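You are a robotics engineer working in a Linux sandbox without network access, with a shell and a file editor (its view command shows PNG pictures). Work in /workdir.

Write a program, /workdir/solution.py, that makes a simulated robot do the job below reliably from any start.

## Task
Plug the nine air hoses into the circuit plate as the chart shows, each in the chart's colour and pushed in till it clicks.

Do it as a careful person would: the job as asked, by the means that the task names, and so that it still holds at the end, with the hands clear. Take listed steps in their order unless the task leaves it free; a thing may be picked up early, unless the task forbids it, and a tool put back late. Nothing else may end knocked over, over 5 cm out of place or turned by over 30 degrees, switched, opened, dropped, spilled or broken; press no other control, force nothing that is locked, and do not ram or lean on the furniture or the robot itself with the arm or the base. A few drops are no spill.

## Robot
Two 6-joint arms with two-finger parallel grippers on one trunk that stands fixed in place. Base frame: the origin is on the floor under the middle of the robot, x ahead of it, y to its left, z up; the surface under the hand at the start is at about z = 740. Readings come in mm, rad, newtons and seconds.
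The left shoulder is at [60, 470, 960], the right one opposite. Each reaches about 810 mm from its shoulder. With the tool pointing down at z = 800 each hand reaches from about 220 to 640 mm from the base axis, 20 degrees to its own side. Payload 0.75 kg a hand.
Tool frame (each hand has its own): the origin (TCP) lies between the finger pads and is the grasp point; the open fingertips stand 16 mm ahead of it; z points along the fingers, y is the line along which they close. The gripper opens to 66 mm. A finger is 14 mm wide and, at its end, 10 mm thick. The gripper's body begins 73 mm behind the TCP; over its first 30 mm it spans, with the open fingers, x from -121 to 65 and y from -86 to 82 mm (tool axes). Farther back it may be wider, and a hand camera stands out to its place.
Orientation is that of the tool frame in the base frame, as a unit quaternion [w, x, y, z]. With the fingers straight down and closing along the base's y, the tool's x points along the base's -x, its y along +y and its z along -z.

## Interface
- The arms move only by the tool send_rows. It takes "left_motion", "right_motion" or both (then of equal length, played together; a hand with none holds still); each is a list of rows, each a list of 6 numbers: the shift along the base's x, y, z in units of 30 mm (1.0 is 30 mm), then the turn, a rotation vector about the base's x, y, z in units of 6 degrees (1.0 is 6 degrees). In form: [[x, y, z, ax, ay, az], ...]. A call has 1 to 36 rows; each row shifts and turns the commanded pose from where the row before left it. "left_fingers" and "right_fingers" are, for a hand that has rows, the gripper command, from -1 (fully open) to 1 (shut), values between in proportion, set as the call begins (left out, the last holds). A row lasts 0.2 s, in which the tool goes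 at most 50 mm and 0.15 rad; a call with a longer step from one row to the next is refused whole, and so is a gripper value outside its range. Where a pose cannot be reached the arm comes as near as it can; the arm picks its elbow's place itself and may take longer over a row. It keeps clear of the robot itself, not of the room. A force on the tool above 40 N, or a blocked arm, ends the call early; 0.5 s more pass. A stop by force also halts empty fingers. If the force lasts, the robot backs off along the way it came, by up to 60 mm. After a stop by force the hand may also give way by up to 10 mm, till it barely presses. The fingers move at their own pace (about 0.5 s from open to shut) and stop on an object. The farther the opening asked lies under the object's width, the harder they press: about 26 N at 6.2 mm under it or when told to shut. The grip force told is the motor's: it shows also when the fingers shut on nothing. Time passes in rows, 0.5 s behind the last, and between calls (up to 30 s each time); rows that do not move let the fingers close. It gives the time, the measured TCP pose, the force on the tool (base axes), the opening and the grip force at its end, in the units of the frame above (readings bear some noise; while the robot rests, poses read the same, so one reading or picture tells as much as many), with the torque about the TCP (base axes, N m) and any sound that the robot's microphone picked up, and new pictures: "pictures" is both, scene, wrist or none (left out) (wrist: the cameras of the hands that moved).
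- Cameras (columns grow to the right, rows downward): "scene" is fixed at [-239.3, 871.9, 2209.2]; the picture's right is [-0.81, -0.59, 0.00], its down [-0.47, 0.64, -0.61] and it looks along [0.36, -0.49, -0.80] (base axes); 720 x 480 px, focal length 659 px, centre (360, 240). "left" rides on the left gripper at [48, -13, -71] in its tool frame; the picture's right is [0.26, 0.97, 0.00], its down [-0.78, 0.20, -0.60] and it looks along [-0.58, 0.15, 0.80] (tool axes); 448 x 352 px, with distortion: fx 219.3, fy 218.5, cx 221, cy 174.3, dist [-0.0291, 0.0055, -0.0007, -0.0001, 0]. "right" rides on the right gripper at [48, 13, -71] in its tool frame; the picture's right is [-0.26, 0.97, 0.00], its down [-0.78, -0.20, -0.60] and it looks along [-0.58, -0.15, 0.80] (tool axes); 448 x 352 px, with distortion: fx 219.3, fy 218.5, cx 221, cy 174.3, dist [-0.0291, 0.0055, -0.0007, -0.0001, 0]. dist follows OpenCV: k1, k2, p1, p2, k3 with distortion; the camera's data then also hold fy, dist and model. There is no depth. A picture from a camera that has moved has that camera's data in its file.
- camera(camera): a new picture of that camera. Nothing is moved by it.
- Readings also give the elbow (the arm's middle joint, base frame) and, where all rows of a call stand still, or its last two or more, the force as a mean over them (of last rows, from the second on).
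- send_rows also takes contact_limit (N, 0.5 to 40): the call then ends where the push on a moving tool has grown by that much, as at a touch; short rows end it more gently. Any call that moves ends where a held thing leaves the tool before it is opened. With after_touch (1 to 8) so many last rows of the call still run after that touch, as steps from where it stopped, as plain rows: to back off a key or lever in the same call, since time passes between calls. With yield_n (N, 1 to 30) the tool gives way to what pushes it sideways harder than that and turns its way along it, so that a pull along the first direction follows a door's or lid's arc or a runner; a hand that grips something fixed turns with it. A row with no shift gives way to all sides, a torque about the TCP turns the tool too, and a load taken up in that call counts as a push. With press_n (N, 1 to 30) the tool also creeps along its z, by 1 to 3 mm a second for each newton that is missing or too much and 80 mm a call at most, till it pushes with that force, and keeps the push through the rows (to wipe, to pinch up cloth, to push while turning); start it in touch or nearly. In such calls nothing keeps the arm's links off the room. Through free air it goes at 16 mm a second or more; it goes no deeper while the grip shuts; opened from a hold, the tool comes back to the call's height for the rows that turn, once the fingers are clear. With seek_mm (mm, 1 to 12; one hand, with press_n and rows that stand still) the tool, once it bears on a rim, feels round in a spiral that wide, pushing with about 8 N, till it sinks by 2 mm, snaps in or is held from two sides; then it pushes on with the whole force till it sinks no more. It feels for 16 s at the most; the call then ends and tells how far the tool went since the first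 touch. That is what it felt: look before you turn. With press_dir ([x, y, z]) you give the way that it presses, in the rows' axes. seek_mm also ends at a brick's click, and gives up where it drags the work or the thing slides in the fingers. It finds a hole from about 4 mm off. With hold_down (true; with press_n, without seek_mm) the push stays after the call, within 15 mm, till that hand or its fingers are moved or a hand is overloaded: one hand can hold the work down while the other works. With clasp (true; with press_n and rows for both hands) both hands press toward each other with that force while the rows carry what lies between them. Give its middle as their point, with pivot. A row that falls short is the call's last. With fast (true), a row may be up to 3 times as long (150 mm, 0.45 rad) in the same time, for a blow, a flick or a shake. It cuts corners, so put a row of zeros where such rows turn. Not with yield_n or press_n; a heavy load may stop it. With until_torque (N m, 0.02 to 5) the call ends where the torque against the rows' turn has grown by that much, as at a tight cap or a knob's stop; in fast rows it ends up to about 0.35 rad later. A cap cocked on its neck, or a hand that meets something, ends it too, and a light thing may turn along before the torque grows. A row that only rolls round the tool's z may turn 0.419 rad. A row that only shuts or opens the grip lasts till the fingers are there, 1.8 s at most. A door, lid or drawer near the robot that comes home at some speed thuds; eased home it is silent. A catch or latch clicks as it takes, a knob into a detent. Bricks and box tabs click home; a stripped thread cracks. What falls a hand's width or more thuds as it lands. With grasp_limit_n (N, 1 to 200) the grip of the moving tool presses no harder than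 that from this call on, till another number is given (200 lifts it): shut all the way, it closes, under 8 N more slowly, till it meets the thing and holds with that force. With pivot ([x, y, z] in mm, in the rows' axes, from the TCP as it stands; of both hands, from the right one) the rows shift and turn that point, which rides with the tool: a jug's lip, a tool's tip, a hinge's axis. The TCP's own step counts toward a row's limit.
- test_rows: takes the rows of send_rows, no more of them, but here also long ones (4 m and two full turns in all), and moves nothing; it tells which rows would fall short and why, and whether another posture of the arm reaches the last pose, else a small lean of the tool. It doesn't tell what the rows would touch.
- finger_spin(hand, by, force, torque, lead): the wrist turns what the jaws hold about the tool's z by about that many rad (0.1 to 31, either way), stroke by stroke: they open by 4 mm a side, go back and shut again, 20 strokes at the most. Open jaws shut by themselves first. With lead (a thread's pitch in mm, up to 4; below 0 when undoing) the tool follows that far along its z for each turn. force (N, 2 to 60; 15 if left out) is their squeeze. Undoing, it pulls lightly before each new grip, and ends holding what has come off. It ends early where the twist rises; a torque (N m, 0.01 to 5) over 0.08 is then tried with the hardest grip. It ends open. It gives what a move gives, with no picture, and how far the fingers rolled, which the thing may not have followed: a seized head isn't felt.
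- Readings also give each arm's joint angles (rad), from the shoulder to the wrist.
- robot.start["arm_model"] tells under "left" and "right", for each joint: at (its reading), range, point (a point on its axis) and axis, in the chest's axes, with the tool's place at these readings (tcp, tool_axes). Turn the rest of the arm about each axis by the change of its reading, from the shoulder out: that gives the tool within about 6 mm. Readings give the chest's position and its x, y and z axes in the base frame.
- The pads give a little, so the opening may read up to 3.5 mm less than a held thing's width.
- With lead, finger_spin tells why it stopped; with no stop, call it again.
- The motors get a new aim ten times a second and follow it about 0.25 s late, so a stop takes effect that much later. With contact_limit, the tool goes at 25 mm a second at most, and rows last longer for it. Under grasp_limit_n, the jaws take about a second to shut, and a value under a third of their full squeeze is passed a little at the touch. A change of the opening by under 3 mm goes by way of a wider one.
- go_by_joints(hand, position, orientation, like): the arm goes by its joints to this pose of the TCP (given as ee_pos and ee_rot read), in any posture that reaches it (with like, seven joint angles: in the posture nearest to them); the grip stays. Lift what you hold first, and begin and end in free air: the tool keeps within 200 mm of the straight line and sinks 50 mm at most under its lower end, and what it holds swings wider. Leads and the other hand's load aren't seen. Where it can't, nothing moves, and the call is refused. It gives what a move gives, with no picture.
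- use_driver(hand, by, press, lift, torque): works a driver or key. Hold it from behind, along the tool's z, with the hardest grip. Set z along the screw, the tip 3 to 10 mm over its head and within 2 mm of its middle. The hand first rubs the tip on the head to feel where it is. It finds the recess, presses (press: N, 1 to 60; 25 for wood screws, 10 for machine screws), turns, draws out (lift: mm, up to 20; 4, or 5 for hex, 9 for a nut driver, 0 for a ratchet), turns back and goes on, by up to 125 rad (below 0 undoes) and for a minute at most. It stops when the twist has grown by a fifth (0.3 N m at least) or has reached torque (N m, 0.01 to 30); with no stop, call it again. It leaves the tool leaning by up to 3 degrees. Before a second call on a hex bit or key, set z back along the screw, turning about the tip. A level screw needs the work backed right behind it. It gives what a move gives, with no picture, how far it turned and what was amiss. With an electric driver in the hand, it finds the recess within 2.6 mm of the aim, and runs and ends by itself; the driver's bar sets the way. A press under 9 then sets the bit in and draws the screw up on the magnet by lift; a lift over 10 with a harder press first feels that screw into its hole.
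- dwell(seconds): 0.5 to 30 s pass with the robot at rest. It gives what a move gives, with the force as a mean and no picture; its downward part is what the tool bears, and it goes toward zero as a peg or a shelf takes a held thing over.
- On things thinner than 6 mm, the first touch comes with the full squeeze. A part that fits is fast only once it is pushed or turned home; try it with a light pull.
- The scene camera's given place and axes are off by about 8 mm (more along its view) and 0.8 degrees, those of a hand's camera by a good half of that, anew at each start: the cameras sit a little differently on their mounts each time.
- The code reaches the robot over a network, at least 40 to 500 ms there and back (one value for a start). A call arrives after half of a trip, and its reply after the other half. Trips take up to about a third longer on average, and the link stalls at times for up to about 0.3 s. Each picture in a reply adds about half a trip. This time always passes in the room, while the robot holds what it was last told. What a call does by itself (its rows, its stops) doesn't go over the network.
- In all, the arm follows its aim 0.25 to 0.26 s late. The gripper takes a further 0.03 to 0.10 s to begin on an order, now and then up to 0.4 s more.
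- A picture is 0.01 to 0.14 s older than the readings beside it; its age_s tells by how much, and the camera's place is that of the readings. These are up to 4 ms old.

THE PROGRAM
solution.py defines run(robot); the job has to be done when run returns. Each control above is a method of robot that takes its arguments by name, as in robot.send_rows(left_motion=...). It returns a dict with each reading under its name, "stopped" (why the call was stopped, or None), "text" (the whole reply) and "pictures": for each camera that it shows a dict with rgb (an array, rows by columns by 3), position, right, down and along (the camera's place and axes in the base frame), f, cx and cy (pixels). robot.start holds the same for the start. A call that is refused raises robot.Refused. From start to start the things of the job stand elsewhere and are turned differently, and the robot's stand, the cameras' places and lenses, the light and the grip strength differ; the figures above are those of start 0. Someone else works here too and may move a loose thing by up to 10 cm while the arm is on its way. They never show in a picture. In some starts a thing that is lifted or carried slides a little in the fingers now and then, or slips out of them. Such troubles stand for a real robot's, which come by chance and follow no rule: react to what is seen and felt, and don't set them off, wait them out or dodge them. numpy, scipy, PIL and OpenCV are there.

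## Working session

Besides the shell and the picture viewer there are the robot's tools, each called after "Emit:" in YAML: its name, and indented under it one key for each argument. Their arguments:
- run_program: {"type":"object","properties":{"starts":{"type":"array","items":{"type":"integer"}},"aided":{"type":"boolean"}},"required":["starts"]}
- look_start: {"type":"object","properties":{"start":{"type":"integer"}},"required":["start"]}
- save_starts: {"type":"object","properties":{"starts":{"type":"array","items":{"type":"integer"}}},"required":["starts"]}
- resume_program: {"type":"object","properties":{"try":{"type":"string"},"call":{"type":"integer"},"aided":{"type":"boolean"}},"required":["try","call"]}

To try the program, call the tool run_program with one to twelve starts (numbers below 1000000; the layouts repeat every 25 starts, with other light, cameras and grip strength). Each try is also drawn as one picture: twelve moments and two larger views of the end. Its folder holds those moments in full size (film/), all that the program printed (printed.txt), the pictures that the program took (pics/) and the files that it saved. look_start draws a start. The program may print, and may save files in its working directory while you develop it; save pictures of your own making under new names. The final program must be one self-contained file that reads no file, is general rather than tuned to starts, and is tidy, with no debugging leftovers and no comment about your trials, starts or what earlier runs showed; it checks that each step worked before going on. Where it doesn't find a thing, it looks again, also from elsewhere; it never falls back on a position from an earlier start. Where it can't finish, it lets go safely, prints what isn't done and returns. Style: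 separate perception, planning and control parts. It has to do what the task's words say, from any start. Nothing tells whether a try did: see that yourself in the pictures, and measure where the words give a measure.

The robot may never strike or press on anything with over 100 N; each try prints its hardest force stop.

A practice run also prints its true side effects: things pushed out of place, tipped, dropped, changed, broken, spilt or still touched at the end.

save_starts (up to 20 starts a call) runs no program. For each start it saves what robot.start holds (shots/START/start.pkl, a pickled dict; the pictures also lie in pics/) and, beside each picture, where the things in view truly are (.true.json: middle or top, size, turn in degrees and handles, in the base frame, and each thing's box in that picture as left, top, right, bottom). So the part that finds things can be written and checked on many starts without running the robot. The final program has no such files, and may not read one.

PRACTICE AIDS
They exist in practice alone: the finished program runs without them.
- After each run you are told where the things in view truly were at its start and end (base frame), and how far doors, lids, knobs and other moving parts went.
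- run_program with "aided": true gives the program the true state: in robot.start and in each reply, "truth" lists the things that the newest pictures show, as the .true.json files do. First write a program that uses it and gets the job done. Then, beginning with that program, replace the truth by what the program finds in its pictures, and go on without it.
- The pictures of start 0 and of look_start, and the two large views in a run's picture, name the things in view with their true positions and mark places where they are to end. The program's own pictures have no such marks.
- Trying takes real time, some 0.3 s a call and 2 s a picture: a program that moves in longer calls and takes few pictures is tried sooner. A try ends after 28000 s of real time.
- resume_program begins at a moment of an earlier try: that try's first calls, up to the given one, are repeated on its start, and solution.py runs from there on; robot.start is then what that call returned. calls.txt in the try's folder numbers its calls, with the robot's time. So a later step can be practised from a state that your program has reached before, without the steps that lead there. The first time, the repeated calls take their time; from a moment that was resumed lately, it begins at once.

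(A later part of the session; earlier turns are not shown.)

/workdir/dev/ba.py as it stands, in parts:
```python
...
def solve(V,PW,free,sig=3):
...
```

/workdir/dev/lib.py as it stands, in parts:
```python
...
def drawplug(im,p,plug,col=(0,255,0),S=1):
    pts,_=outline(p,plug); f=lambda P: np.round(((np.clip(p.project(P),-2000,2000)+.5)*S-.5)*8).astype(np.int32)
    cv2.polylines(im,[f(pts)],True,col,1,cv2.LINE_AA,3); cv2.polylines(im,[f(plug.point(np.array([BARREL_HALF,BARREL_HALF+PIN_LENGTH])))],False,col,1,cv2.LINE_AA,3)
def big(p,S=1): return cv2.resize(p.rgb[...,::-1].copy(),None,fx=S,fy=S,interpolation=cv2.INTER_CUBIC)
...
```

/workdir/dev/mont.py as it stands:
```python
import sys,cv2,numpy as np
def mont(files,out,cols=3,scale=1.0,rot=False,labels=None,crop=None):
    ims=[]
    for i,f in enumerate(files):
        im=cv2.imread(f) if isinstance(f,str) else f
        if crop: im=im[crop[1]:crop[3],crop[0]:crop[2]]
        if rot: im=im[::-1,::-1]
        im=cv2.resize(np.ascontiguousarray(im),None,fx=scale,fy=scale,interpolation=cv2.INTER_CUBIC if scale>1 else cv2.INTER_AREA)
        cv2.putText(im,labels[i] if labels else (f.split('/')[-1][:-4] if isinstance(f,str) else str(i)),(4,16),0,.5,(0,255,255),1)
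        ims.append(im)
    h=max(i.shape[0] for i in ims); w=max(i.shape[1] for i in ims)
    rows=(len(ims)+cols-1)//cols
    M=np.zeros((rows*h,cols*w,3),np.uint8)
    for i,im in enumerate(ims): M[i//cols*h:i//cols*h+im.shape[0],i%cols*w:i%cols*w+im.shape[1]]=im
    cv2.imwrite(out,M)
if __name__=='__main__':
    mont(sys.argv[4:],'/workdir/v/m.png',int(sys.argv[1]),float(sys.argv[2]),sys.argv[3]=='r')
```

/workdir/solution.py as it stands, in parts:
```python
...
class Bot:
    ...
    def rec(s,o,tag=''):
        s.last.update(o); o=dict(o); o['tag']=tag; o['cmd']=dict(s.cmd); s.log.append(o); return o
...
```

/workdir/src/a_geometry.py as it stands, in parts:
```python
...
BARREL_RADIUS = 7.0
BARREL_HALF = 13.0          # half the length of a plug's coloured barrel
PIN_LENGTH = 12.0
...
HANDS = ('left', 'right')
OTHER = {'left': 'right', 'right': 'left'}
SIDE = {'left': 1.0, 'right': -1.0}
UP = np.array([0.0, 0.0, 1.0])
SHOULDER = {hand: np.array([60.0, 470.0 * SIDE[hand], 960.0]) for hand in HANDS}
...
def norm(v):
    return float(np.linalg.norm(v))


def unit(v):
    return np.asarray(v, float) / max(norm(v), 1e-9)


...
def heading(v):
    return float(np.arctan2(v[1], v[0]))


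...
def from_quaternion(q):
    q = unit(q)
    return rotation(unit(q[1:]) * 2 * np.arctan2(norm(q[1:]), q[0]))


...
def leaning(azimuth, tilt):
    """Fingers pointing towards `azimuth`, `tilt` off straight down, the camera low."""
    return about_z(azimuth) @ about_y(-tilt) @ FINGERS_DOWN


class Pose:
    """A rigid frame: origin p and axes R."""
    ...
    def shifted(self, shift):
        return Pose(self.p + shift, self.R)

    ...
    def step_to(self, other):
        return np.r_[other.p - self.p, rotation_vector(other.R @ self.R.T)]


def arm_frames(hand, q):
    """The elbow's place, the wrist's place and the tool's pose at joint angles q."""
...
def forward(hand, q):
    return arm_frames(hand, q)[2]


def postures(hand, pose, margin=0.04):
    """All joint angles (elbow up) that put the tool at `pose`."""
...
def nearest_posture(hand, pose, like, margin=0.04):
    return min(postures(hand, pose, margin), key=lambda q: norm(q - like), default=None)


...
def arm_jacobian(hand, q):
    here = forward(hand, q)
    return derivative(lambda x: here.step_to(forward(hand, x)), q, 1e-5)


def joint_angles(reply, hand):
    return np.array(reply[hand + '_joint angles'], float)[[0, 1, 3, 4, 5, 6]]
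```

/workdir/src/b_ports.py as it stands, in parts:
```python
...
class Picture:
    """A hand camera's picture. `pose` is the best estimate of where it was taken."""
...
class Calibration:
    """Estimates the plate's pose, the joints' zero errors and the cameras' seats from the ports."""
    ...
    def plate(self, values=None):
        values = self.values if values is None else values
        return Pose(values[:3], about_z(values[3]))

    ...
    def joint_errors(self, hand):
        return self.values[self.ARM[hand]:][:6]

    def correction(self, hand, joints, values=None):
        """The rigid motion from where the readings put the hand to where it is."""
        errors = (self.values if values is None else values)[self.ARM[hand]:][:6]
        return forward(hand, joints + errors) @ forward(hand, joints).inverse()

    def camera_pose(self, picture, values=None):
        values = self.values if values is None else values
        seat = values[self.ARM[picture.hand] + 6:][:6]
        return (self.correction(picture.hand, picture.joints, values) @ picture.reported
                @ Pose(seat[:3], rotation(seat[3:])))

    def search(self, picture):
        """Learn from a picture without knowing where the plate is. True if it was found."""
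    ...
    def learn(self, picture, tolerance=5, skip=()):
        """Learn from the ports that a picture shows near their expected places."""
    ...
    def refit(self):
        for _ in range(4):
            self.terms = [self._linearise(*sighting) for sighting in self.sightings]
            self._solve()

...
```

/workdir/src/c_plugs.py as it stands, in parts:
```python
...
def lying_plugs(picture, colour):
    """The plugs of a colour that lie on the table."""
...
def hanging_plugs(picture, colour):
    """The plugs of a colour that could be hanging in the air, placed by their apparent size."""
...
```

View /workdir/v/m.png

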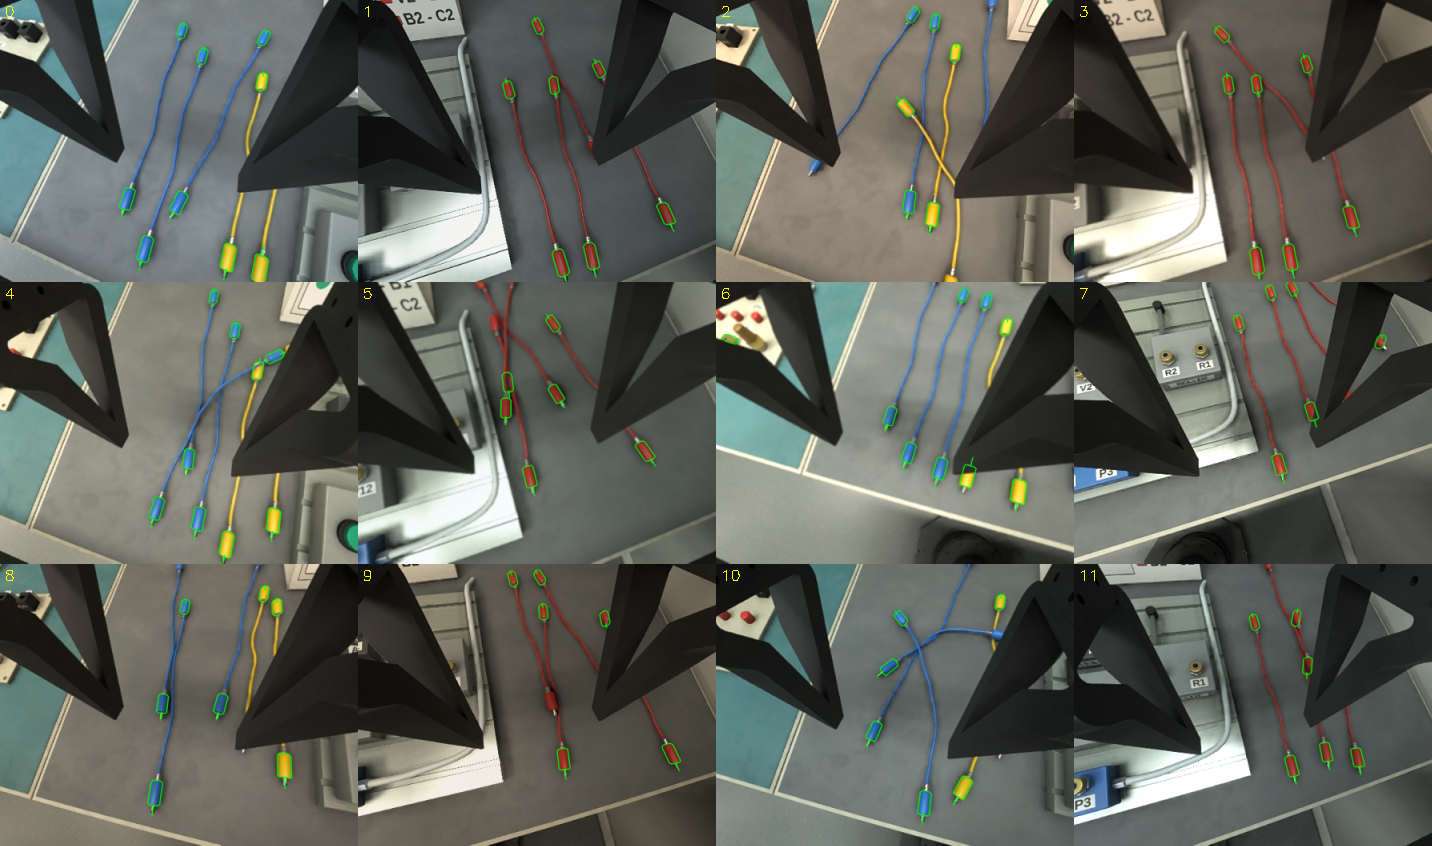

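```bash
cd /workdir; cat > src/e_control.py <<'E'

# =============================================================================
# Control: moving the arms and taking pictures
# =============================================================================

ROW_UNITS = np.array([30.0] * 3 + [np.radians(6.0)] * 3)
ROWS_PER_CALL = 36
FULL_OPENING = 66.0


class Trouble(Exception):
    """A step did not work out."""


def finger_command(opening):
    return float(np.clip(1 - 2 * opening / FULL_OPENING, -1, 1))


class Play:
    """Predicts where the soft joints of an arm come to rest, relative to their command."""

    def __init__(self, hand):
        self.hand = hand
        self.learnt = np.zeros((2, 6))      # for falling and for rising joints

    def lag(self, q, direction):
        """Reading minus command; `direction` runs from -1 (falling) to 1 (rising) for each joint."""
        elbow, wrist, tool = arm_frames(self.hand, q)
        outward = unit(np.r_[(wrist - SHOULDER[self.hand])[:2], 0])
        lever = 0.6 * wrist + 0.4 * tool.p
        sag = np.array([0, 3.7e-5 * (lever - SHOULDER[self.hand]) @ outward,
                        2.7e-5 * (lever - elbow) @ outward, 0, 0, 0])
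        friction = np.array([0.003, 0.004, 0.004, 0.003, 0.003, 0.002]) + 0.55 * np.abs(sag)
        rising = (direction + 1) / 2
        return sag - direction * friction + (1 - rising) * self.learnt[0] + rising * self.learnt[1]

    def observe(self, q, direction, lag):
        surprise = np.clip(lag - self.lag(q, direction), -0.01, 0.01)
        self.learnt += 0.35 * surprise * np.array([direction <= -1, direction >= 1])


class Rig:
    """The robot, moved and read in true poses."""

    def __init__(self, robot):
        self.robot = robot
        self.readings = dict(robot.start)
        self.calibration = Calibration()
        self.play = {hand: Play(hand) for hand in HANDS}
        self.command = {hand: self.read_pose(hand) for hand in HANDS}

    # ---- readings ----

    def joints(self, hand):
        return joint_angles(self.readings, hand)

    def posture(self, hand):
        return self.joints(hand) + self.calibration.joint_errors(hand)

    def read_pose(self, hand):
        return Pose(self.readings[hand + '_ee_pos'], from_quaternion(self.readings[hand + '_ee_rot']))

    def pose(self, hand):
        return self.calibration.correction(hand, self.joints(hand)) @ self.read_pose(hand)

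    def width(self, hand):
        return float(self.readings[hand + '_width'])

    def force(self, hand):
        return np.array(self.readings[hand + '_ft_force'], float)

    def look(self, hand):
        data = self.robot.camera(camera=hand)['pictures'][hand]
        picture = Picture(hand, data, self.joints(hand))
        picture.pose = self.calibration.camera_pose(picture)
        return picture

    # ---- motion ----

    def send(self, commands, openings=None, **options):
        """Play equally long lists of commanded poses, one list for each hand that takes part."""
        count = len(next(iter(commands.values())))
        for first in range(0, count, ROWS_PER_CALL):
            arguments = {hand + '_fingers': finger_command(opening) for hand, opening in (openings or {}).items()}
            for hand, poses in commands.items():
                chain = [self.command[hand]] + poses[first:first + ROWS_PER_CALL]
                arguments[hand + '_motion'] = [(a.step_to(b) / ROW_UNITS).tolist() for a, b in zip(chain, chain[1:])]
            reply = self.robot.send_rows(pictures='none', **arguments, **options)
            self.readings.update(reply)
            cut_short = reply['stopped'] or any('out of reach' in key for key in reply)
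            for hand, poses in commands.items():
                self.command[hand] = self.read_pose(hand) if cut_short else poses[:first + ROWS_PER_CALL][-1]
            if cut_short:
                break
        return reply

    def fingers(self, hand, opening, **options):
        return self.send({hand: [self.command[hand]] * 3}, {hand: opening}, **options)

    def wait(self, seconds):
        self.readings.update(self.robot.dwell(seconds=seconds))

    def follow(self, paths, speed=150.0, openings=None, **options):
        """Move along paths, each a function from 0..1 to true joint angles, at up to `speed` mm/s."""
        grid = np.linspace(0, 1, 41)
        effort = np.zeros(len(grid) - 1)
        for hand, path in paths.items():
            qs = np.array([path(s) for s in grid])
            poses = [forward(hand, q) for q in qs]
            steps = np.array([a.step_to(b) for a, b in zip(poses, poses[1:])])
            effort = np.max([effort, np.linalg.norm(steps[:, :3], axis=1) / (0.2 * speed),
                             np.linalg.norm(steps[:, 3:], axis=1) / 0.11,
                             np.abs(np.diff(qs, axis=0)).max(1) / 0.2], axis=0)
        done = np.r_[0, np.cumsum(effort + 1e-6)]
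        pace = np.minimum(1, np.minimum(*(np.arange(1, int(done[-1]) + 4)[::d] for d in (1, -1))) / 3)
        marks = np.interp(np.cumsum(pace) / pace.sum() * done[-1], done, grid)
        commands = {}
        for hand, path in paths.items():
            errors = self.calibration.joint_errors(hand)
            qs = np.array([path(s) for s in np.r_[0, marks]]) - errors
            direction, commands[hand] = np.zeros(6), []
            slack = forward(hand, qs[0] - self.play[hand].lag(qs[0], direction)).step_to(self.command[hand])
            for before, q, share in zip(qs, qs[1:], np.linspace(1, 0, len(qs))[1:]):
                direction = np.clip(direction + (q - before) / 0.004, -1, 1)
                commands[hand].append(forward(hand, q - self.play[hand].lag(q, direction)).moved(slack * share ** 4))
        return self.send(commands, openings, **options)

    def swing(self, goals, **options):
        """Go to true joint angles, straight in joint space."""
        def path(start, goal):
            return lambda s: start + s * (goal - start)
        return self.follow({hand: path(self.posture(hand), q) for hand, q in goals.items()}, **options)

    def glide(self, goals, **options):
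        """Go to true poses along straight lines."""
        return self.follow({hand: straight_path(hand, self.posture(hand), goal) for hand, goal in goals.items()},
                           **options)

    def nudge(self, hand, step, **options):
        """Make a small step (shift and turn), allowing for the joints' play."""
        q, play = self.joints(hand), self.play[hand]
        weights = np.array([1.0] * 3 + [90.0] * 3)
        J = arm_jacobian(hand, q) * weights[:, None]
        ease = np.diag([10.0, 10.0, 10.0, 25.0, 15.0, 15.0]) ** 2
        change = np.linalg.solve(J.T @ J + ease, J.T @ (step * weights))
        moving = np.abs(change) * np.linalg.norm(J, axis=0) > 0.35
        direction = np.sign(change) * moving
        commanded = self.commanded_joints(hand)
        commanded[moving] = (q + change - play.lag(q, direction))[moving]
        stride = self.command[hand].step_to(forward(hand, commanded))
        rows = 2 + int(max(norm(stride[:3]) / 8, norm(stride[3:]) / 0.06))
        reply = self.send({hand: [self.command[hand].moved(stride * (k + 1) / rows) for k in range(rows)]}, **options)
        if not reply['stopped'] and not options:
            moved = (self.joints(hand) - q) * direction > 0.0015
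            play.observe(q, direction * moved, self.joints(hand) - commanded)
        return reply

    def commanded_joints(self, hand):
        q = self.joints(hand)
        J = arm_jacobian(hand, q) * np.array([1.0] * 3 + [200.0] * 3)[:, None]
        for _ in range(3):
            gap = forward(hand, q).step_to(self.command[hand]) * ([1.0] * 3 + [200.0] * 3)
            q = q + np.linalg.solve(J.T @ J + 25 * np.eye(6), J.T @ gap)
        return q

    def settle(self, hand, goal, tolerance=1.0, tries=5):
        """Nudge the tool till it is within `tolerance` mm of `goal`; returns the distance left."""
        for _ in range(tries):
            step = self.pose(hand).step_to(goal)
            if norm(step[:3]) < tolerance and norm(step[3:]) < 0.03:
                break
            if self.nudge(hand, step)['stopped']:
                break
        return norm(goal.p - self.pose(hand).p)

E
cat > src/d_plan.py <<'E'

# =============================================================================
# Planning
# =============================================================================


def straight_path(hand, start, goal):
    """Joint angles along the straight way from the posture `start` to the pose `goal`."""
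    origin = forward(hand, start)
    step, qs = origin.step_to(goal), [start]
    grid = np.linspace(0, 1, 31)
    for s in grid[1:]:
        q = nearest_posture(hand, origin.moved(step * s), qs[-1], 0.0)
        if q is None or np.abs(q - qs[-1]).max() > 1.0:
            raise Trouble(f'the {hand} arm cannot follow a straight way')
        qs.append(q)
    return lambda s: np.array([np.interp(s, grid, column) for column in np.array(qs).T])


def natural_posture(hand, pose):
    """The joint angles for a pose with the least roll of the forearm and the wrist, or None."""
    return min(postures(hand, pose), key=lambda q: abs(q[3]) + 0.3 * abs(q[5]) - 0.5 * np.sign(q[4]), default=None)

E
cat > dev/rec.py <<'E'

# ---------------- development only ----------------
import pickle, traceback, time, copy
np.set_printoptions(precision=2, suppress=True, linewidth=200)
D=np.radians
class Rec:
    def __init__(s,robot): s.r=robot; s.start=robot.start; s.Refused=robot.Refused; s.n=0; s.f=open('log.txt','w'); s.pics=[]; s.t0=time.time(); s.last=dict(robot.start)
    def __getattr__(s,name):
        def call(**k):
            o=getattr(s.r,name)(**k); s.n+=1; s.last.update(o)
            ex={a:b for a,b in o.items() if a not in('stopped','text','t','pictures','truth','chest position','chest axes','stops so far') and not a.startswith(('left_','right_')) and 'joints allow' not in a}
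            if name=='camera': s.f.write(f'{s.n} camera {k}\n')
            else:
                hs=[h for h in HANDS if h+'_motion' in k or k.get('hand')==h]
                s.f.write(f"{s.n} {name} t={o.get('t')} "+' '.join(f"{h} n={len(k.get(h+'_motion',[]))} p={o[h+'_ee_pos']} F={o[h+'_ft_force']} w={o[h+'_width']}" for h in hs)+f" {({a:b for a,b in k.items() if not a.endswith('motion') and a!='pictures'}) or ''} {o.get('stopped') or ''} {ex or ''}\n")
            s.f.flush(); return o
        return call
def note(*a):
    REC.f.write('   # '+' '.join(str(x.round(2) if isinstance(x,np.ndarray) else round(x,2) if isinstance(x,float) else x) for x in a)+'\n'); REC.f.flush()
_look=Rig.look
def _look2(self,hand):
    p=_look(self,hand); REC.pics.append((REC.n,p,{h:self.pose(h) for h in HANDS})); return p
Rig.look=_look2
def plain(o):
    if isinstance(o,Picture): return {'__cls':'Picture',**{k:plain(v) for k,v in o.__dict__.items() if k not in('colours','brightness','brass','_purity')},'_purity':{}}
    if type(o).__name__ in globals() and hasattr(o,'__dict__') and not isinstance(o,(Rec,np.ndarray)): return {'__cls':type(o).__name__,**{k:plain(v) for k,v in o.__dict__.items() if k not in('robot','rig')}}
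    if isinstance(o,dict): return {k:plain(v) for k,v in o.items()}
    if isinstance(o,(list,tuple)): return type(o)(plain(v) for v in o)
    return o
def unplain(o):
    if isinstance(o,dict):
        d={k:unplain(v) for k,v in o.items() if k!='__cls'}
        if '__cls' not in o: return d
        x=object.__new__(globals()[o['__cls']]); x.__dict__.update(d); return x
    if isinstance(o,(list,tuple)): return type(o)(unplain(v) for v in o)
    return o
def checkpoint(rig,name,**extra):
    note('CHECKPOINT',name,REC.n); pickle.dump(plain(dict(rig=rig,**extra)),open(f'cp_{name}.pkl','wb'))
def restore(path):
    d=unplain(pickle.load(open('/workdir/runs/'+path,'rb'))); d['rig'].robot=REC; return d
def harness(fn,robot):
    global REC
    REC=Rec(robot)
    try: fn(REC)
    except Exception: note(traceback.format_exc()); print(traceback.format_exc()[-600:])
    finally:
        pickle.dump(plain(REC.pics),open('pics.pkl','wb')); note('real',time.time()-REC.t0)
E
cat >> dev/lib.py <<'E'
exec(open('/workdir/dev/rec.py').read().replace('Rig.look=_look2',''))
def load(run): return {n:(p,T) for n,p,T in unplain(pickle.load(open(f'/workdir/runs/{run}/pics.pkl','rb')))}
E
cat > dev/mk.sh <<'E'
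#!/bin/bash
cd /workdir; cat src/[a-z]_*.py dev/rec.py dev/$1.py > solution.py; python3 -m py_compile solution.py
E
chmod +x dev/mk.sh
cat > dev/x1.py <<'E'
SURVEY=[((350,60,930),-10,-15),((380,30,900),-50,0),((400,40,860),-80,45),((340,20,870),-15,45),((420,80,920),-100,20)]
def survey(rig):
    for hand in HANDS:
        s=SIDE[hand]; o=OTHER[hand]
        rig.swing({o:natural_posture(o,Pose([350,-s*330,1020],leaning(0,0)))},speed=200)
        for k,(p,az,t) in enumerate(SURVEY):
            c=rig.calibration.plate().p if rig.calibration.sightings else np.array([400,-70,0])
            pose=Pose([p[0]+c[0]-400,c[1]+s*p[1],p[2]],leaning(D(az)*s,D(t)))
            rig.swing({hand:natural_posture(hand,pose)},speed=200)
            note('err',rig.pose(hand).step_to(pose)*[1,1,1,57,57,57])
            pic=rig.look(hand)
            if k<2: note('search',rig.calibration.search(pic))
            else: note('learn',len(rig.calibration.learn(pic,8)))
        rig.calibration.refit()
    note(rig.calibration.values[:4],np.degrees(rig.calibration.joint_errors('left')),np.degrees(rig.calibration.joint_errors('right')))
def pick(rig,hand,colour):
    s=SIDE[hand]
    rig.swing({hand:natural_posture(hand,Pose([370,270 if s>0 else -400,900],leaning(0,D(-20))))},speed=200)
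    plugs=lying_plugs(rig.look(hand),colour); note([p.centre.round() for p in plugs])
    plug=min(plugs,key=lambda p:p.centre[0]+abs(p.centre[1])*.3)
    R=leaning(heading(-plug.axis),0)
    rig.swing({hand:natural_posture(hand,Pose(np.r_[plug.centre[:2],800]-R[:,0]*-15,R))},openings={hand:40})
    plug=min(lying_plugs(rig.look(hand),colour),key=lambda p:norm(p.centre-plug.centre)); note(plug.centre,plug.axis,plug.quality)
    R=leaning(heading(-plug.axis),0); goal=Pose(np.r_[plug.centre[:2],740+16.5],R)
    rig.glide({hand:goal.shifted(UP*18)},openings={hand:34}); note('err',rig.pose(hand).step_to(goal.shifted(UP*18))*[1,1,1,57,57,57])
    for z in (16,8,3,0,0):
        rig.nudge(hand,rig.pose(hand).step_to(goal.shifted(UP*z))); note('err',rig.pose(hand).step_to(goal.shifted(UP*z))*[1,1,1,57,57,57])
    rig.look(hand); rig.fingers(hand,0); rig.look(hand)
    rig.glide({hand:goal.shifted(UP*100+[50,0,0])},speed=100)
    rig.glide({hand:goal.shifted(UP*280+[80,0,0])},speed=100)
def go(robot):
    rig=Rig(robot); survey(rig); checkpoint(rig,'survey')
    rig.swing({'right':natural_posture('right',Pose([350,-330,1020],leaning(0,0)))},speed=200)
    pick(rig,'left','yellow'); checkpoint(rig,'picked')
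    c=rig.calibration.plate().p
    S=np.array([c[0],0,985.])
    rig.swing({'right':natural_posture('right',Pose(S+[-10,-120,20],leaning(D(80),D(50))))},speed=200,openings={'right':66})
    for t in (20,0):
        rig.swing({'left':natural_posture('left',Pose([c[0]-20,100,1150],leaning(D(-75),D(t))))},speed=120)
        for k in range(3):
            pic=rig.look('right'); note([(p.centre.round(1),p.axis.round(2),round(p.quality,2)) for p in hanging_plugs(pic,'yellow')])
            rig.wait(1.3)
    checkpoint(rig,'hang')
    rig.swing({'right':natural_posture('right',Pose([c[0]-120,-30,1020],leaning(D(15),D(55))))},speed=200); rig.look('right'); rig.look('left')
def run(robot): harness(go,robot)
E
sed -i 's/^BARREL_HALF = 13.0 /BARREL_HALF = 12.5 /' src/a_geometry.py; dev/mk.sh x1
```

```text
(no output)
```

Emit:
run_program:
  starts: [0,8]

```text
start 0: the program ran to its end; ended at 2 s after 1 calls; force stops 0; side effects: none; picture: runs/008_start0/film.png
truly, at the start (base frame, mm): air hose middle [443.0, 358.0, 743.0]; hose plug middle [298.0, 351.0, 747.0], turned -87.0 degrees; hose plug middle [588.0, 365.0, 747.0], turned -87.0 degrees; air hose middle [397.0, 312.0, 743.0]; hose plug middle [252.0, 307.0, 747.0], turned -88.0 degrees; hose plug middle [542.0, 316.0, 747.0], turned -88.0 degrees; air hose middle [457.0, 256.0, 743.0]; hose plug middle [315.0, 284.0, 747.0], turned -101.0 degrees; hose plug middle [600.0, 228.0, 747.0], turned -101.0 degrees; air hose middle [395.0, 214.0, 743.0]; hose plug middle [275.0, 211.0, 747.0], turned -89.0 degrees; hose plug middle [515.0, 217.0, 747.0], turned -89.0 degrees; air hose middle [395.0, 175.0, 743.0]; hose plug middle [274.0, 176.0, 747.0], turned -90.0 degrees; hose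 plug middle [515.0, 175.0, 747.0], turned -90.0 degrees; air hose middle [363.0, -332.0, 743.0]
truly, at the end (base frame, mm): air hose middle [443.0, 358.0, 743.0]; hose plug middle [298.0, 351.0, 747.0], turned -87.0 degrees; hose plug middle [588.0, 365.0, 747.0], turned -87.0 degrees; air hose middle [397.0, 312.0, 743.0]; hose plug middle [252.0, 307.0, 747.0], turned -88.0 degrees; hose plug middle [542.0, 316.0, 747.0], turned -88.0 degrees; air hose middle [457.0, 256.0, 743.0]; hose plug middle [315.0, 284.0, 747.0], turned -101.0 degrees; hose plug middle [600.0, 228.0, 747.0], turned -101.0 degrees; air hose middle [395.0, 214.0, 743.0]; hose plug middle [275.0, 211.0, 747.0], turned -89.0 degrees; hose plug middle [515.0, 217.0, 747.0], turned -89.0 degrees; air hose middle [395.0, 175.0, 743.0]; hose plug middle [274.0, 176.0, 747.0], turned -90.0 degrees; hose plug middle [515.0, 175.0, 747.0], turned -90.0 degrees; air hose middle [363.0, -332.0, 743.0]
^^^^^^^^^^^^^^^^^^^^^^^^^^^^^^^^^^^^^^
  File "solution.py", line 820, in swing
    return self.follow({hand: path(self.posture(hand), q) for hand, q in goals.items()}, **options)
           ~~~~~~~~~~~^^^^^^^^^^^^^^^^^^^^^^^^^^^^^^^^^^^^^^^^^^^^^^^^^^^^^^^^^^^^^^^^^^^^^^^^^^^^^
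  File "solution.py", line 796, in follow
    qs = np.array([path(s) for s in grid])
                   ~~~~^^^
  File "solution.py", line 819, in <lambda>
    return lambda s: start + s * (goal - start)
                                  ~~~~~^~~~~~~
TypeError: unsupported operand type(s) for -: 'NoneType' and 'float'

start 8: the program ran to its end; ended at 1 s after 1 calls; force stops 0; side effects: none; picture: runs/008_start8/film.png
truly, at the start (base frame, mm): air hose middle [547.0, 321.0, 743.0]; hose plug middle [402.0, 328.0, 747.0], turned -93.0 degrees; hose plug middle [692.0, 313.0, 747.0], turned -93.0 degrees; air hose middle [501.0, 274.0, 743.0]; hose plug middle [356.0, 290.0, 747.0], turned -96.0 degrees; hose plug middle [645.0, 258.0, 747.0], turned -96.0 degrees; air hose middle [490.0, 232.0, 743.0]; hose plug middle [346.0, 246.0, 747.0], turned -96.0 degrees; hose plug middle [635.0, 218.0, 747.0], turned -96.0 degrees; air hose middle [464.0, 198.0, 743.0]; hose plug middle [344.0, 212.0, 747.0], turned -97.0 degrees; hose plug middle [583.0, 184.0, 747.0], turned -97.0 degrees; air hose middle [460.0, 145.0, 743.0]; hose plug middle [340.0, 153.0, 747.0], turned -94.0 degrees; hose plug middle [580.0, 137.0, 747.0], turned -94.0 degrees; air hose middle [452.0, -356.0, 743.0]
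truly, at the end (base frame, mm): air hose middle [547.0, 321.0, 743.0]; hose plug middle [402.0, 328.0, 747.0], turned -93.0 degrees; hose plug middle [692.0, 313.0, 747.0], turned -93.0 degrees; air hose middle [501.0, 274.0, 743.0]; hose plug middle [356.0, 290.0, 747.0], turned -96.0 degrees; hose plug middle [645.0, 258.0, 747.0], turned -96.0 degrees; air hose middle [490.0, 232.0, 743.0]; hose plug middle [346.0, 246.0, 747.0], turned -96.0 degrees; hose plug middle [635.0, 218.0, 747.0], turned -96.0 degrees; air hose middle [464.0, 198.0, 743.0]; hose plug middle [344.0, 212.0, 747.0], turned -97.0 degrees; hose plug middle [583.0, 184.0, 747.0], turned -97.0 degrees; air hose middle [460.0, 145.0, 743.0]; hose plug middle [340.0, 153.0, 747.0], turned -94.0 degrees; hose plug middle [580.0, 137.0, 747.0], turned -94.0 degrees; air hose middle [452.0, -356.0, 743.0]
^^^^^^^^^^^^^^^^^^^^^^^^^^^^^^^^^^^^^^
  File "solution.py", line 820, in swing
    return self.follow({hand: path(self.posture(hand), q) for hand, q in goals.items()}, **options)
           ~~~~~~~~~~~^^^^^^^^^^^^^^^^^^^^^^^^^^^^^^^^^^^^^^^^^^^^^^^^^^^^^^^^^^^^^^^^^^^^^^^^^^^^^
  File "solution.py", line 796, in follow
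    qs = np.array([path(s) for s in grid])
                   ~~~~^^^
  File "solution.py", line 819, in <lambda>
    return lambda s: start + s * (goal - start)
                                  ~~~~~^~~~~~~
TypeError: unsupported operand type(s) for -: 'NoneType' and 'float'
```

```bash
cd /workdir; cat >> src/d_plan.py <<'E'

def posture_near(hand, pose):
    """Joint angles for a pose, drawn towards the shoulder as far as is needed to reach it."""
    homeward = unit(np.r_[(SHOULDER[hand] - pose.p)[:2], 0])
    for distance in range(0, 300, 10):
        q = natural_posture(hand, pose.shifted(homeward * distance))
        if q is not None and q[2] > 0.55:
            return q
    raise Trouble(f'the {hand} arm cannot reach {pose.p.round()}')

E
sed -i 's/natural_posture(/posture_near(/g; s/^SURVEY=.*/SURVEY=[((370,90,900),-20,0),((390,60,890),-55,10),((400,60,860),-80,45),((370,30,860),-15,45),((420,150,900),-95,10)]/' dev/x1.py; dev/mk.sh x1
cat > dev/t7.py <<'E'
exec(open('/workdir/dev/lib.py').read())
exec(open('/workdir/dev/x1.py').read())
for c in([360,-70],[462,-116]):
  for hand in HANDS:
    s=SIDE[hand]
    for p,az,t in SURVEY:
        pose=Pose([p[0]+c[0]-400,c[1]+s*p[1],p[2]],leaning(D(az)*s,D(t))); q=posture_near(hand,pose); print(hand,q,forward(hand,q).p-pose.p)
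E
python3 dev/t7.py
```

```text
left [ 1.03  0.66  1.11 -0.    1.37  0.68] [-0.  0.  0.]
left [ 1.03  0.68  1.13 -0.01  1.16  0.08] [ 0. -0.  0.]
left [ 0.89  0.53  1.71  1.12  0.39 -1.46] [-0.  0. -0.]
left [ 1.3   0.68  1.43 -0.97  0.83  1.64] [ 0. -0. -0.]
left [ 0.83  0.5   1.4   0.14  1.12 -0.88] [-0. -0.  0.]
right [0.85 0.28 1.74 0.   1.12 0.51] [0. 0. 0.]
right [ 0.86  0.31  1.75  0.02  0.91 -0.12] [-0. -0.  0.]
right [ 0.63  0.3   2.13  1.42  0.52 -2.  ] [-0.  0.  0.]
right [ 1.19  0.34  2.06 -1.29  0.63  1.98] [0. 0. 0.]
right [ 0.59  0.22  1.84  0.18  1.   -1.16] [0. 0. 0.]
left [ 0.93  0.89  0.7  -0.    1.56  0.58] [-30.  40.   0.]
left [ 0.93  0.97  0.58  0.01  1.42 -0.03] [-23.9   32.07   0.  ]
left [ 0.8   0.84  1.12  0.75  0.63 -1.09] [0. 0. 0.]
left [ 1.15  0.97  0.87 -0.77  0.9   1.25] [-0. -0. -0.]
left [ 0.76  0.92  0.64  0.14  1.47 -0.91] [-6.95  7.19  0.  ]
right [0.62 0.42 1.52 0.   1.2  0.27] [0. 0. 0.]
right [ 0.62  0.44  1.54  0.07  1.   -0.37] [0. 0. 0.]
right [ 0.39  0.46  1.85  1.15  0.72 -1.87] [ 0. -0. -0.]
right [ 0.88  0.37  2.01 -1.39  0.43  1.85] [-0.  0.  0.]
right [ 0.38  0.43  1.52  0.18  1.15 -1.35] [0. 0. 0.]
```

Emit:
run_program:
  starts: [0,8]

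```text
start 0: the program ran to its end; ended at 113 s after 56 calls; force stops 0; side effects: air yellow1 a is still touched; picture: runs/009_start0/film.png
truly, at the start (base frame, mm): air hose middle [443.0, 358.0, 743.0]; hose plug middle [298.0, 351.0, 747.0], turned -87.0 degrees; hose plug middle [588.0, 365.0, 747.0], turned -87.0 degrees; air hose middle [397.0, 312.0, 743.0]; hose plug middle [252.0, 307.0, 747.0], turned -88.0 degrees; hose plug middle [542.0, 316.0, 747.0], turned -88.0 degrees; air hose middle [457.0, 256.0, 743.0]; hose plug middle [315.0, 284.0, 747.0], turned -101.0 degrees; hose plug middle [600.0, 228.0, 747.0], turned -101.0 degrees; air hose middle [395.0, 214.0, 743.0]; hose plug middle [275.0, 211.0, 747.0], turned -89.0 degrees; hose plug middle [515.0, 217.0, 747.0], turned -89.0 degrees; air hose middle [395.0, 175.0, 743.0]; hose plug middle [274.0, 176.0, 747.0], turned -90.0 degrees; hose plug middle [515.0, 175.0, 747.0], turned -90.0 degrees; air hose middle [363.0, -332.0, 743.0]
truly, at the end (base frame, mm): air hose middle [443.0, 358.0, 743.0]; hose plug middle [298.0, 351.0, 747.0], turned -87.0 degrees; hose plug middle [588.0, 365.0, 747.0], turned -87.0 degrees; air hose middle [397.0, 312.0, 743.0]; hose plug middle [252.0, 307.0, 747.0], turned -88.0 degrees; hose plug middle [542.0, 316.0, 747.0], turned -88.0 degrees; air hose middle [457.0, 256.0, 743.0]; hose plug middle [315.0, 284.0, 747.0], turned -101.0 degrees; hose plug middle [600.0, 228.0, 747.0], turned -101.0 degrees; air hose middle [346.0, 58.0, 1054.0]; hose plug middle [330.0, 112.0, 1139.0], turned -164.0 degrees; hose plug middle [350.0, 46.0, 935.0], turned -164.0 degrees; air hose middle [395.0, 176.0, 744.0]; hose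 plug middle [274.0, 177.0, 747.0], turned -89.0 degrees; hose plug middle [515.0, 178.0, 747.0], turned -90.0 degrees; air hose middle [363.0, -332.0, 743.0]

start 8: the program ran to its end; ended at 101 s after 56 calls; force stops 0; side effects: air yellow2 a is still touched; picture: runs/009_start8/film.png
truly, at the start (base frame, mm): air hose middle [547.0, 321.0, 743.0]; hose plug middle [402.0, 328.0, 747.0], turned -93.0 degrees; hose plug middle [692.0, 313.0, 747.0], turned -93.0 degrees; air hose middle [501.0, 274.0, 743.0]; hose plug middle [356.0, 290.0, 747.0], turned -96.0 degrees; hose plug middle [645.0, 258.0, 747.0], turned -96.0 degrees; air hose middle [490.0, 232.0, 743.0]; hose plug middle [346.0, 246.0, 747.0], turned -96.0 degrees; hose plug middle [635.0, 218.0, 747.0], turned -96.0 degrees; air hose middle [464.0, 198.0, 743.0]; hose plug middle [344.0, 212.0, 747.0], turned -97.0 degrees; hose plug middle [583.0, 184.0, 747.0], turned -97.0 degrees; air hose middle [460.0, 145.0, 743.0]; hose plug middle [340.0, 153.0, 747.0], turned -94.0 degrees; hose plug middle [580.0, 137.0, 747.0], turned -94.0 degrees; air hose middle [452.0, -356.0, 743.0]
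truly, at the end (base frame, mm): air hose middle [547.0, 321.0, 743.0]; hose plug middle [402.0, 328.0, 747.0], turned -93.0 degrees; hose plug middle [692.0, 313.0, 747.0], turned -93.0 degrees; air hose middle [501.0, 274.0, 743.0]; hose plug middle [356.0, 290.0, 747.0], turned -96.0 degrees; hose plug middle [645.0, 258.0, 747.0], turned -96.0 degrees; air hose middle [490.0, 232.0, 743.0]; hose plug middle [346.0, 246.0, 747.0], turned -96.0 degrees; hose plug middle [635.0, 218.0, 747.0], turned -96.0 degrees; air hose middle [464.0, 198.0, 743.0]; hose plug middle [344.0, 212.0, 747.0], turned -97.0 degrees; hose plug middle [583.0, 184.0, 747.0], turned -97.0 degrees; air hose middle [391.0, 102.0, 1059.0]; hose plug middle [376.0, 157.0, 1143.0], turned -165.0 degrees; hose plug middle [395.0, 91.0, 940.0], turned -164.0 degrees; air hose middle [452.0, -356.0, 743.0]
```

```bash
cd /workdir; cat runs/009_start0/log.txt | cut -c1-220; tail -32 runs/009_start8/log.txt | cut -c1-220
```

```text
1 send_rows t=1.6 right n=5 p=[351.2, -329.1, 1027.5] F=[6.5, 3.6, 2.5] w=66.2   
2 send_rows t=3.4 left n=6 p=[369.9, 19.5, 909.1] F=[-5.1, 6.9, -0.3] w=66.0   
   # err [ 0.1   0.5  -9.1   1.2   0.25  0.04]
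3 camera {'camera': 'left'}
   # search True
4 send_rows t=7.6 left n=8 p=[350.4, -4.7, 899.9] F=[5.6, -8.1, -1.2] w=66.0   
   # err [-1.44 -0.41 -8.76  0.58 -0.66  0.23]
5 camera {'camera': 'left'}
   # search True
6 send_rows t=13.5 left n=12 p=[361.3, -9.8, 869.5] F=[5.8, -6.1, -4.7] w=66.0   
   # err [ 0.29  0.44 -7.77  0.41 -0.77  0.87]
7 camera {'camera': 'left'}
   # learn 8
8 send_rows t=18.2 left n=18 p=[335.7, -38.6, 870.2] F=[-2.9, 8.0, 0.9] w=66.0   
   # err [ 0.07  2.07 -9.21  0.94  0.13  0.71]
9 camera {'camera': 'left'}
   # learn 10
10 send_rows t=22.9 left n=18 p=[384.6, 80.9, 910.6] F=[1.9, -2.1, -3.9] w=66.0   
   # err [ -1.55   1.66 -10.26   0.57  -1.07  -0.08]
11 camera {'camera': 'left'}
   # learn 15
12 send_rows t=27.9 left n=18 p=[347.1, 330.7, 1030.5] F=[5.5, -3.0, 1.4] w=66.0   
13 send_rows t=30.2 right n=8 p=[337.2, -158.6, 905.4] F=[-4.5, -5.5, -0.7] w=66.2   
   # err [-1.54 -0.96 -5.4  -0.94  0.76  0.08]
14 camera {'camera': 'right'}
   # search True
15 send_rows t=35.3 right n=9 p=[350.5, -128.4, 894.4] F=[0.9, 1.3, 3.2] w=66.2   
   # err [ 0.42 -0.23 -5.17 -1.02  0.05  0.2 ]
16 camera {'camera': 'right'}
   # search True
17 send_rows t=41.7 right n=12 p=[362.3, -133.5, 861.8] F=[3.4, 2.0, 1.0] w=66.2   
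   # err [ 0.1   1.99 -3.14 -0.42 -0.48 -0.26]
18 camera {'camera': 'right'}
   # learn 11
19 send_rows t=47.2 right n=22 p=[328.5, -100.1, 864.6] F=[-1.8, -5.4, 1.4] w=66.2   
   # err [ 1.31 -0.27 -5.65 -0.32  0.79 -0.14]
20 camera {'camera': 'right'}
   # learn 9
21 send_rows t=52.0 right n=19 p=[382.2, -218.3, 906.5] F=[0.6, 1.5, -4.3] w=66.2   
   # err [-0.48 -0.7  -5.67 -0.89 -0.72 -0.02]
22 camera {'camera': 'right'}
   # learn 13
   # [363.46 -71.48 792.67  -0.  ] [ 0.25  0.26 -0.33 -0.07 -0.66  2.79] [-0.34  0.24 -0.24 -0.26  0.39  1.61]
   # CHECKPOINT survey 22
23 send_rows t=57.3 right n=18 p=[349.5, -328.1, 1027.5] F=[6.2, 2.9, 1.1] w=66.2   
24 send_rows t=59.1 left n=6 p=[368.3, 272.0, 910.7] F=[-4.7, 2.8, 0.3] w=66.0   
25 camera {'camera': 'left'}
   # [array([276., 211., 745.]), array([520., 174., 744.]), array([519., 215., 745.])]
26 send_rows t=66.5 left n=31 p=[290.4, 214.0, 810.7] F=[2.6, -2.9, -3.9] w=40.1 {'left_fingers': -0.21212121212121215}  
27 camera {'camera': 'left'}
   # [276.35 209.71 745.25] [-1.   -0.    0.02] 0.94
28 send_rows t=73.7 left n=31 p=[275.0, 213.7, 784.5] F=[0.8, 0.0, 2.6] w=34.0 {'left_fingers': -0.030303030303030276}  
   # err [-0.26 -0.06 -9.55  0.87  0.49  0.2 ]
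29 send_rows t=74.7 left n=2 p=[274.8, 213.4, 783.3] F=[-1.6, 3.9, 1.8] w=34.0   
   # err [ -0.07   0.26 -10.35   0.87   0.49   0.2 ]
30 send_rows t=75.8 left n=3 p=[275.3, 212.4, 773.8] F=[-2.5, 2.0, 2.5] w=34.0   
   # err [-0.58  1.24 -8.81  0.87  0.61  0.2 ]
31 send_rows t=76.9 left n=2 p=[276.1, 211.4, 768.5] F=[-0.7, 0.2, 2.2] w=34.0   
   # err [-1.36  2.24 -8.5   1.22  0.83  0.2 ]
32 send_rows t=77.8 left n=2 p=[276.1, 214.1, 763.9] F=[-1.7, 2.4, 2.5] w=34.0   
   # err [-1.34 -0.44 -6.84  0.76  0.38 -0.03]
33 send_rows t=78.8 left n=2 p=[275.7, 213.5, 762.6] F=[-3.1, 4.9, 1.9] w=34.0   
   # err [-0.95  0.13 -5.53  0.52  0.28  0.09]
34 camera {'camera': 'left'}
35 send_rows t=80.4 left n=3 p=[275.9, 213.3, 762.6] F=[-2.5, 2.6, 3.3] w=12.4 {'left_fingers': 1.0}  
36 camera {'camera': 'left'}
37 send_rows t=82.7 left n=8 p=[326.4, 212.7, 867.1] F=[-0.4, 0.2, -5.1] w=12.4   
38 send_rows t=85.5 left n=11 p=[357.3, 211.8, 1048.1] F=[-5.6, 3.8, -3.7] w=12.4   
   # CHECKPOINT picked 38
39 send_rows t=89.7 right n=18 p=[351.9, -118.9, 1011.1] F=[1.0, -0.4, 3.2] w=66.2 {'right_fingers': -1.0}  
40 send_rows t=93.3 left n=15 p=[345.7, 100.3, 1151.8] F=[-5.3, 6.3, -5.6] w=12.4   
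41 camera {'camera': 'right'}
   # [(array([383. ,  19.8, 953.7]), array([ 0.17,  0.23, -0.96]), np.float64(0.94)), (array([ 349.7,  121.5, 1151. ]), array([-0.33, -0.43, -0.84]), np.float64(0.79))]
42 dwell t=95.6  {'seconds': 1.3}  
43 camera {'camera': 'right'}
   # [(array([373. ,  21.6, 951.4]), array([ 0.03,  0.11, -0.99]), np.float64(0.94)), (array([ 349.4,  115.9, 1149.5]), array([-0.33, -0.43, -0.84]), np.float64(0.83))]
44 dwell t=97.7  {'seconds': 1.3}  
45 camera {'camera': 'right'}
   # [(array([372.8,  20.7, 951.6]), array([ 0.04,  0.13, -0.99]), np.float64(0.98)), (array([ 349.6,  121.2, 1151.3]), array([-0.33, -0.41, -0.85]), np.float64(0.79)), (array([522.1, 180.4, 746.7]), array([-0.5 ,  0.73,
46 dwell t=100.0  {'seconds': 1.3}  
47 send_rows t=101.8 left n=6 p=[334.0, 115.6, 1154.2] F=[-6.1, 8.2, -8.7] w=12.4   
48 camera {'camera': 'right'}
   # [(array([363.9,  29.9, 938.4]), array([ 0.09,  0.07, -0.99]), np.float64(1.0)), (array([ 335.1,  234.3, 1185.3]), array([-0.01, -0.71, -0.71]), np.float64(0.75))]
49 dwell t=103.9  {'seconds': 1.3}  
50 camera {'camera': 'right'}
   # [(array([354. ,  44.3, 935.6]), array([ 0.08,  0.11, -0.99]), np.float64(0.81)), (array([ 334.4,  205.2, 1174.9]), array([-0.02, -0.74, -0.67]), np.float64(0.81)), (array([518.6, 172.5, 751.6]), array([-0.43,  0.73,
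51 dwell t=106.3  {'seconds': 1.3}  
52 camera {'camera': 'right'}
   # [(array([353.9,  44.6, 935.8]), array([ 0.06,  0.11, -0.99]), np.float64(0.85)), (array([ 334.4,  213.8, 1178. ]), array([ 0.01, -0.77, -0.63]), np.float64(0.71))]
53 dwell t=108.4  {'seconds': 1.3}  
   # CHECKPOINT hang 53
54 send_rows t=113.0 right n=20 p=[239.7, -28.2, 1024.2] F=[-0.1, -6.8, -0.9] w=66.2   
55 camera {'camera': 'right'}
56 camera {'camera': 'left'}
   # real 179.69
34 camera {'camera': 'left'}
35 send_rows t=68.9 left n=3 p=[338.3, 150.1, 761.7] F=[-3.1, 2.7, 1.4] w=12.3 {'left_fingers': 1.0}  
36 camera {'camera': 'left'}
37 send_rows t=71.2 left n=8 p=[389.6, 149.2, 866.0] F=[1.1, 0.2, -4.3] w=12.3   
38 send_rows t=74.0 left n=11 p=[418.6, 149.1, 1038.3] F=[-7.9, 6.5, -4.1] w=12.3   
   # CHECKPOINT picked 38
39 send_rows t=78.2 right n=18 p=[448.1, -123.8, 1004.6] F=[-6.7, -3.0, -0.3] w=65.7 {'right_fingers': -1.0}  
40 send_rows t=81.7 left n=14 p=[427.4, 105.3, 1153.7] F=[-6.0, 4.7, -4.8] w=12.3   
41 camera {'camera': 'right'}
   # [(array([435.6,  -3.2, 961.2]), array([-0.04,  0.06, -1.  ]), np.float64(0.98)), (array([ 429.8,  117.1, 1141. ]), array([-0.18, -0.69, -0.7 ]), np.float64(0.81)), (array([346.9, 190.4, 765.8]), array([-0.77,  0.53,
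42 dwell t=83.9  {'seconds': 1.3}  
43 camera {'camera': 'right'}
   # [(array([445.5,   7.4, 957.8]), array([ 0.04,  0.51, -0.86]), np.float64(0.77)), (array([ 430.3,  122.4, 1143. ]), array([-0.21, -0.66, -0.72]), np.float64(0.79)), (array([346.2, 196.2, 762.1]), array([-0.85,  0.42,
44 dwell t=86.1  {'seconds': 1.3}  
45 camera {'camera': 'right'}
   # [(array([449.1,  30.7, 951.3]), array([-0.01,  0.1 , -1.  ]), np.float64(0.83)), (array([ 430.8,  128.1, 1145.2]), array([-0.23, -0.62, -0.75]), np.float64(0.83)), (array([347.6, 185.7, 768.8]), array([ 0.53,  0.7 ,
46 dwell t=88.4  {'seconds': 1.3}  
47 send_rows t=90.2 left n=6 p=[375.4, 155.5, 1157.7] F=[10.2, -9.6, 7.5] w=12.3   
48 camera {'camera': 'right'}
   # [(array([420.4,  77.8, 945.8]), array([ 0.09,  0.2 , -0.97]), np.float64(0.83)), (array([346.9, 192.2, 764.8]), array([ 0.61,  0.65, -0.45]), np.float64(0.98)), (array([ 360.7,  281. , 1179.9]), array([ 0.57, -0.8 ,
49 dwell t=92.4  {'seconds': 1.3}  
50 camera {'camera': 'right'}
   # [(array([393.9, 133.4, 925. ]), array([ 0.15, -0.43, -0.89]), np.float64(0.83)), (array([348.1, 186.2, 768.5]), array([ 0.58,  0.66, -0.47]), np.float64(0.98)), (array([ 359.3,  285.5, 1181. ]), array([ 0.53, -0.68,
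51 dwell t=94.6  {'seconds': 1.3}  
52 camera {'camera': 'right'}
   # [(array([391.7, 129.2, 927. ]), array([ 0.15, -0.39, -0.91]), np.float64(0.79)), (array([347.2, 189.8, 766. ]), array([ 0.61,  0.65, -0.45]), np.float64(0.98)), (array([ 360.8,  269.7, 1177.3]), array([ 0.47, -0.64,
53 dwell t=96.8  {'seconds': 1.3}  
   # CHECKPOINT hang 53
54 send_rows t=101.2 right n=19 p=[343.7, -35.6, 1026.5] F=[0.1, -2.8, -1.5] w=65.7   
55 camera {'camera': 'right'}
56 camera {'camera': 'left'}
   # real 163.9
```

```bash
cd /workdir; cat > dev/v1.py <<'E'
exec(open('/workdir/dev/lib.py').read())
ims=[]; lab=[]
for run,ns in (('009_start0',(25,36,45,52,55,56)),('009_start8',(43,50,55))):
    P=load(run)
    for n in ns:
        p,T=P[n]; im=big(p)
        for pl in (lying_plugs if n<30 else hanging_plugs)(p,'yellow'): drawplug(im,p,pl)
        ims.append(im); lab.append(f'{run} {n}')
mont(ims,'v/m.png',3,1,True,lab)
E
export OMP_NUM_THREADS=1 OPENBLAS_NUM_THREADS=1; python3 dev/v1.py
```

```text
(no output)
```

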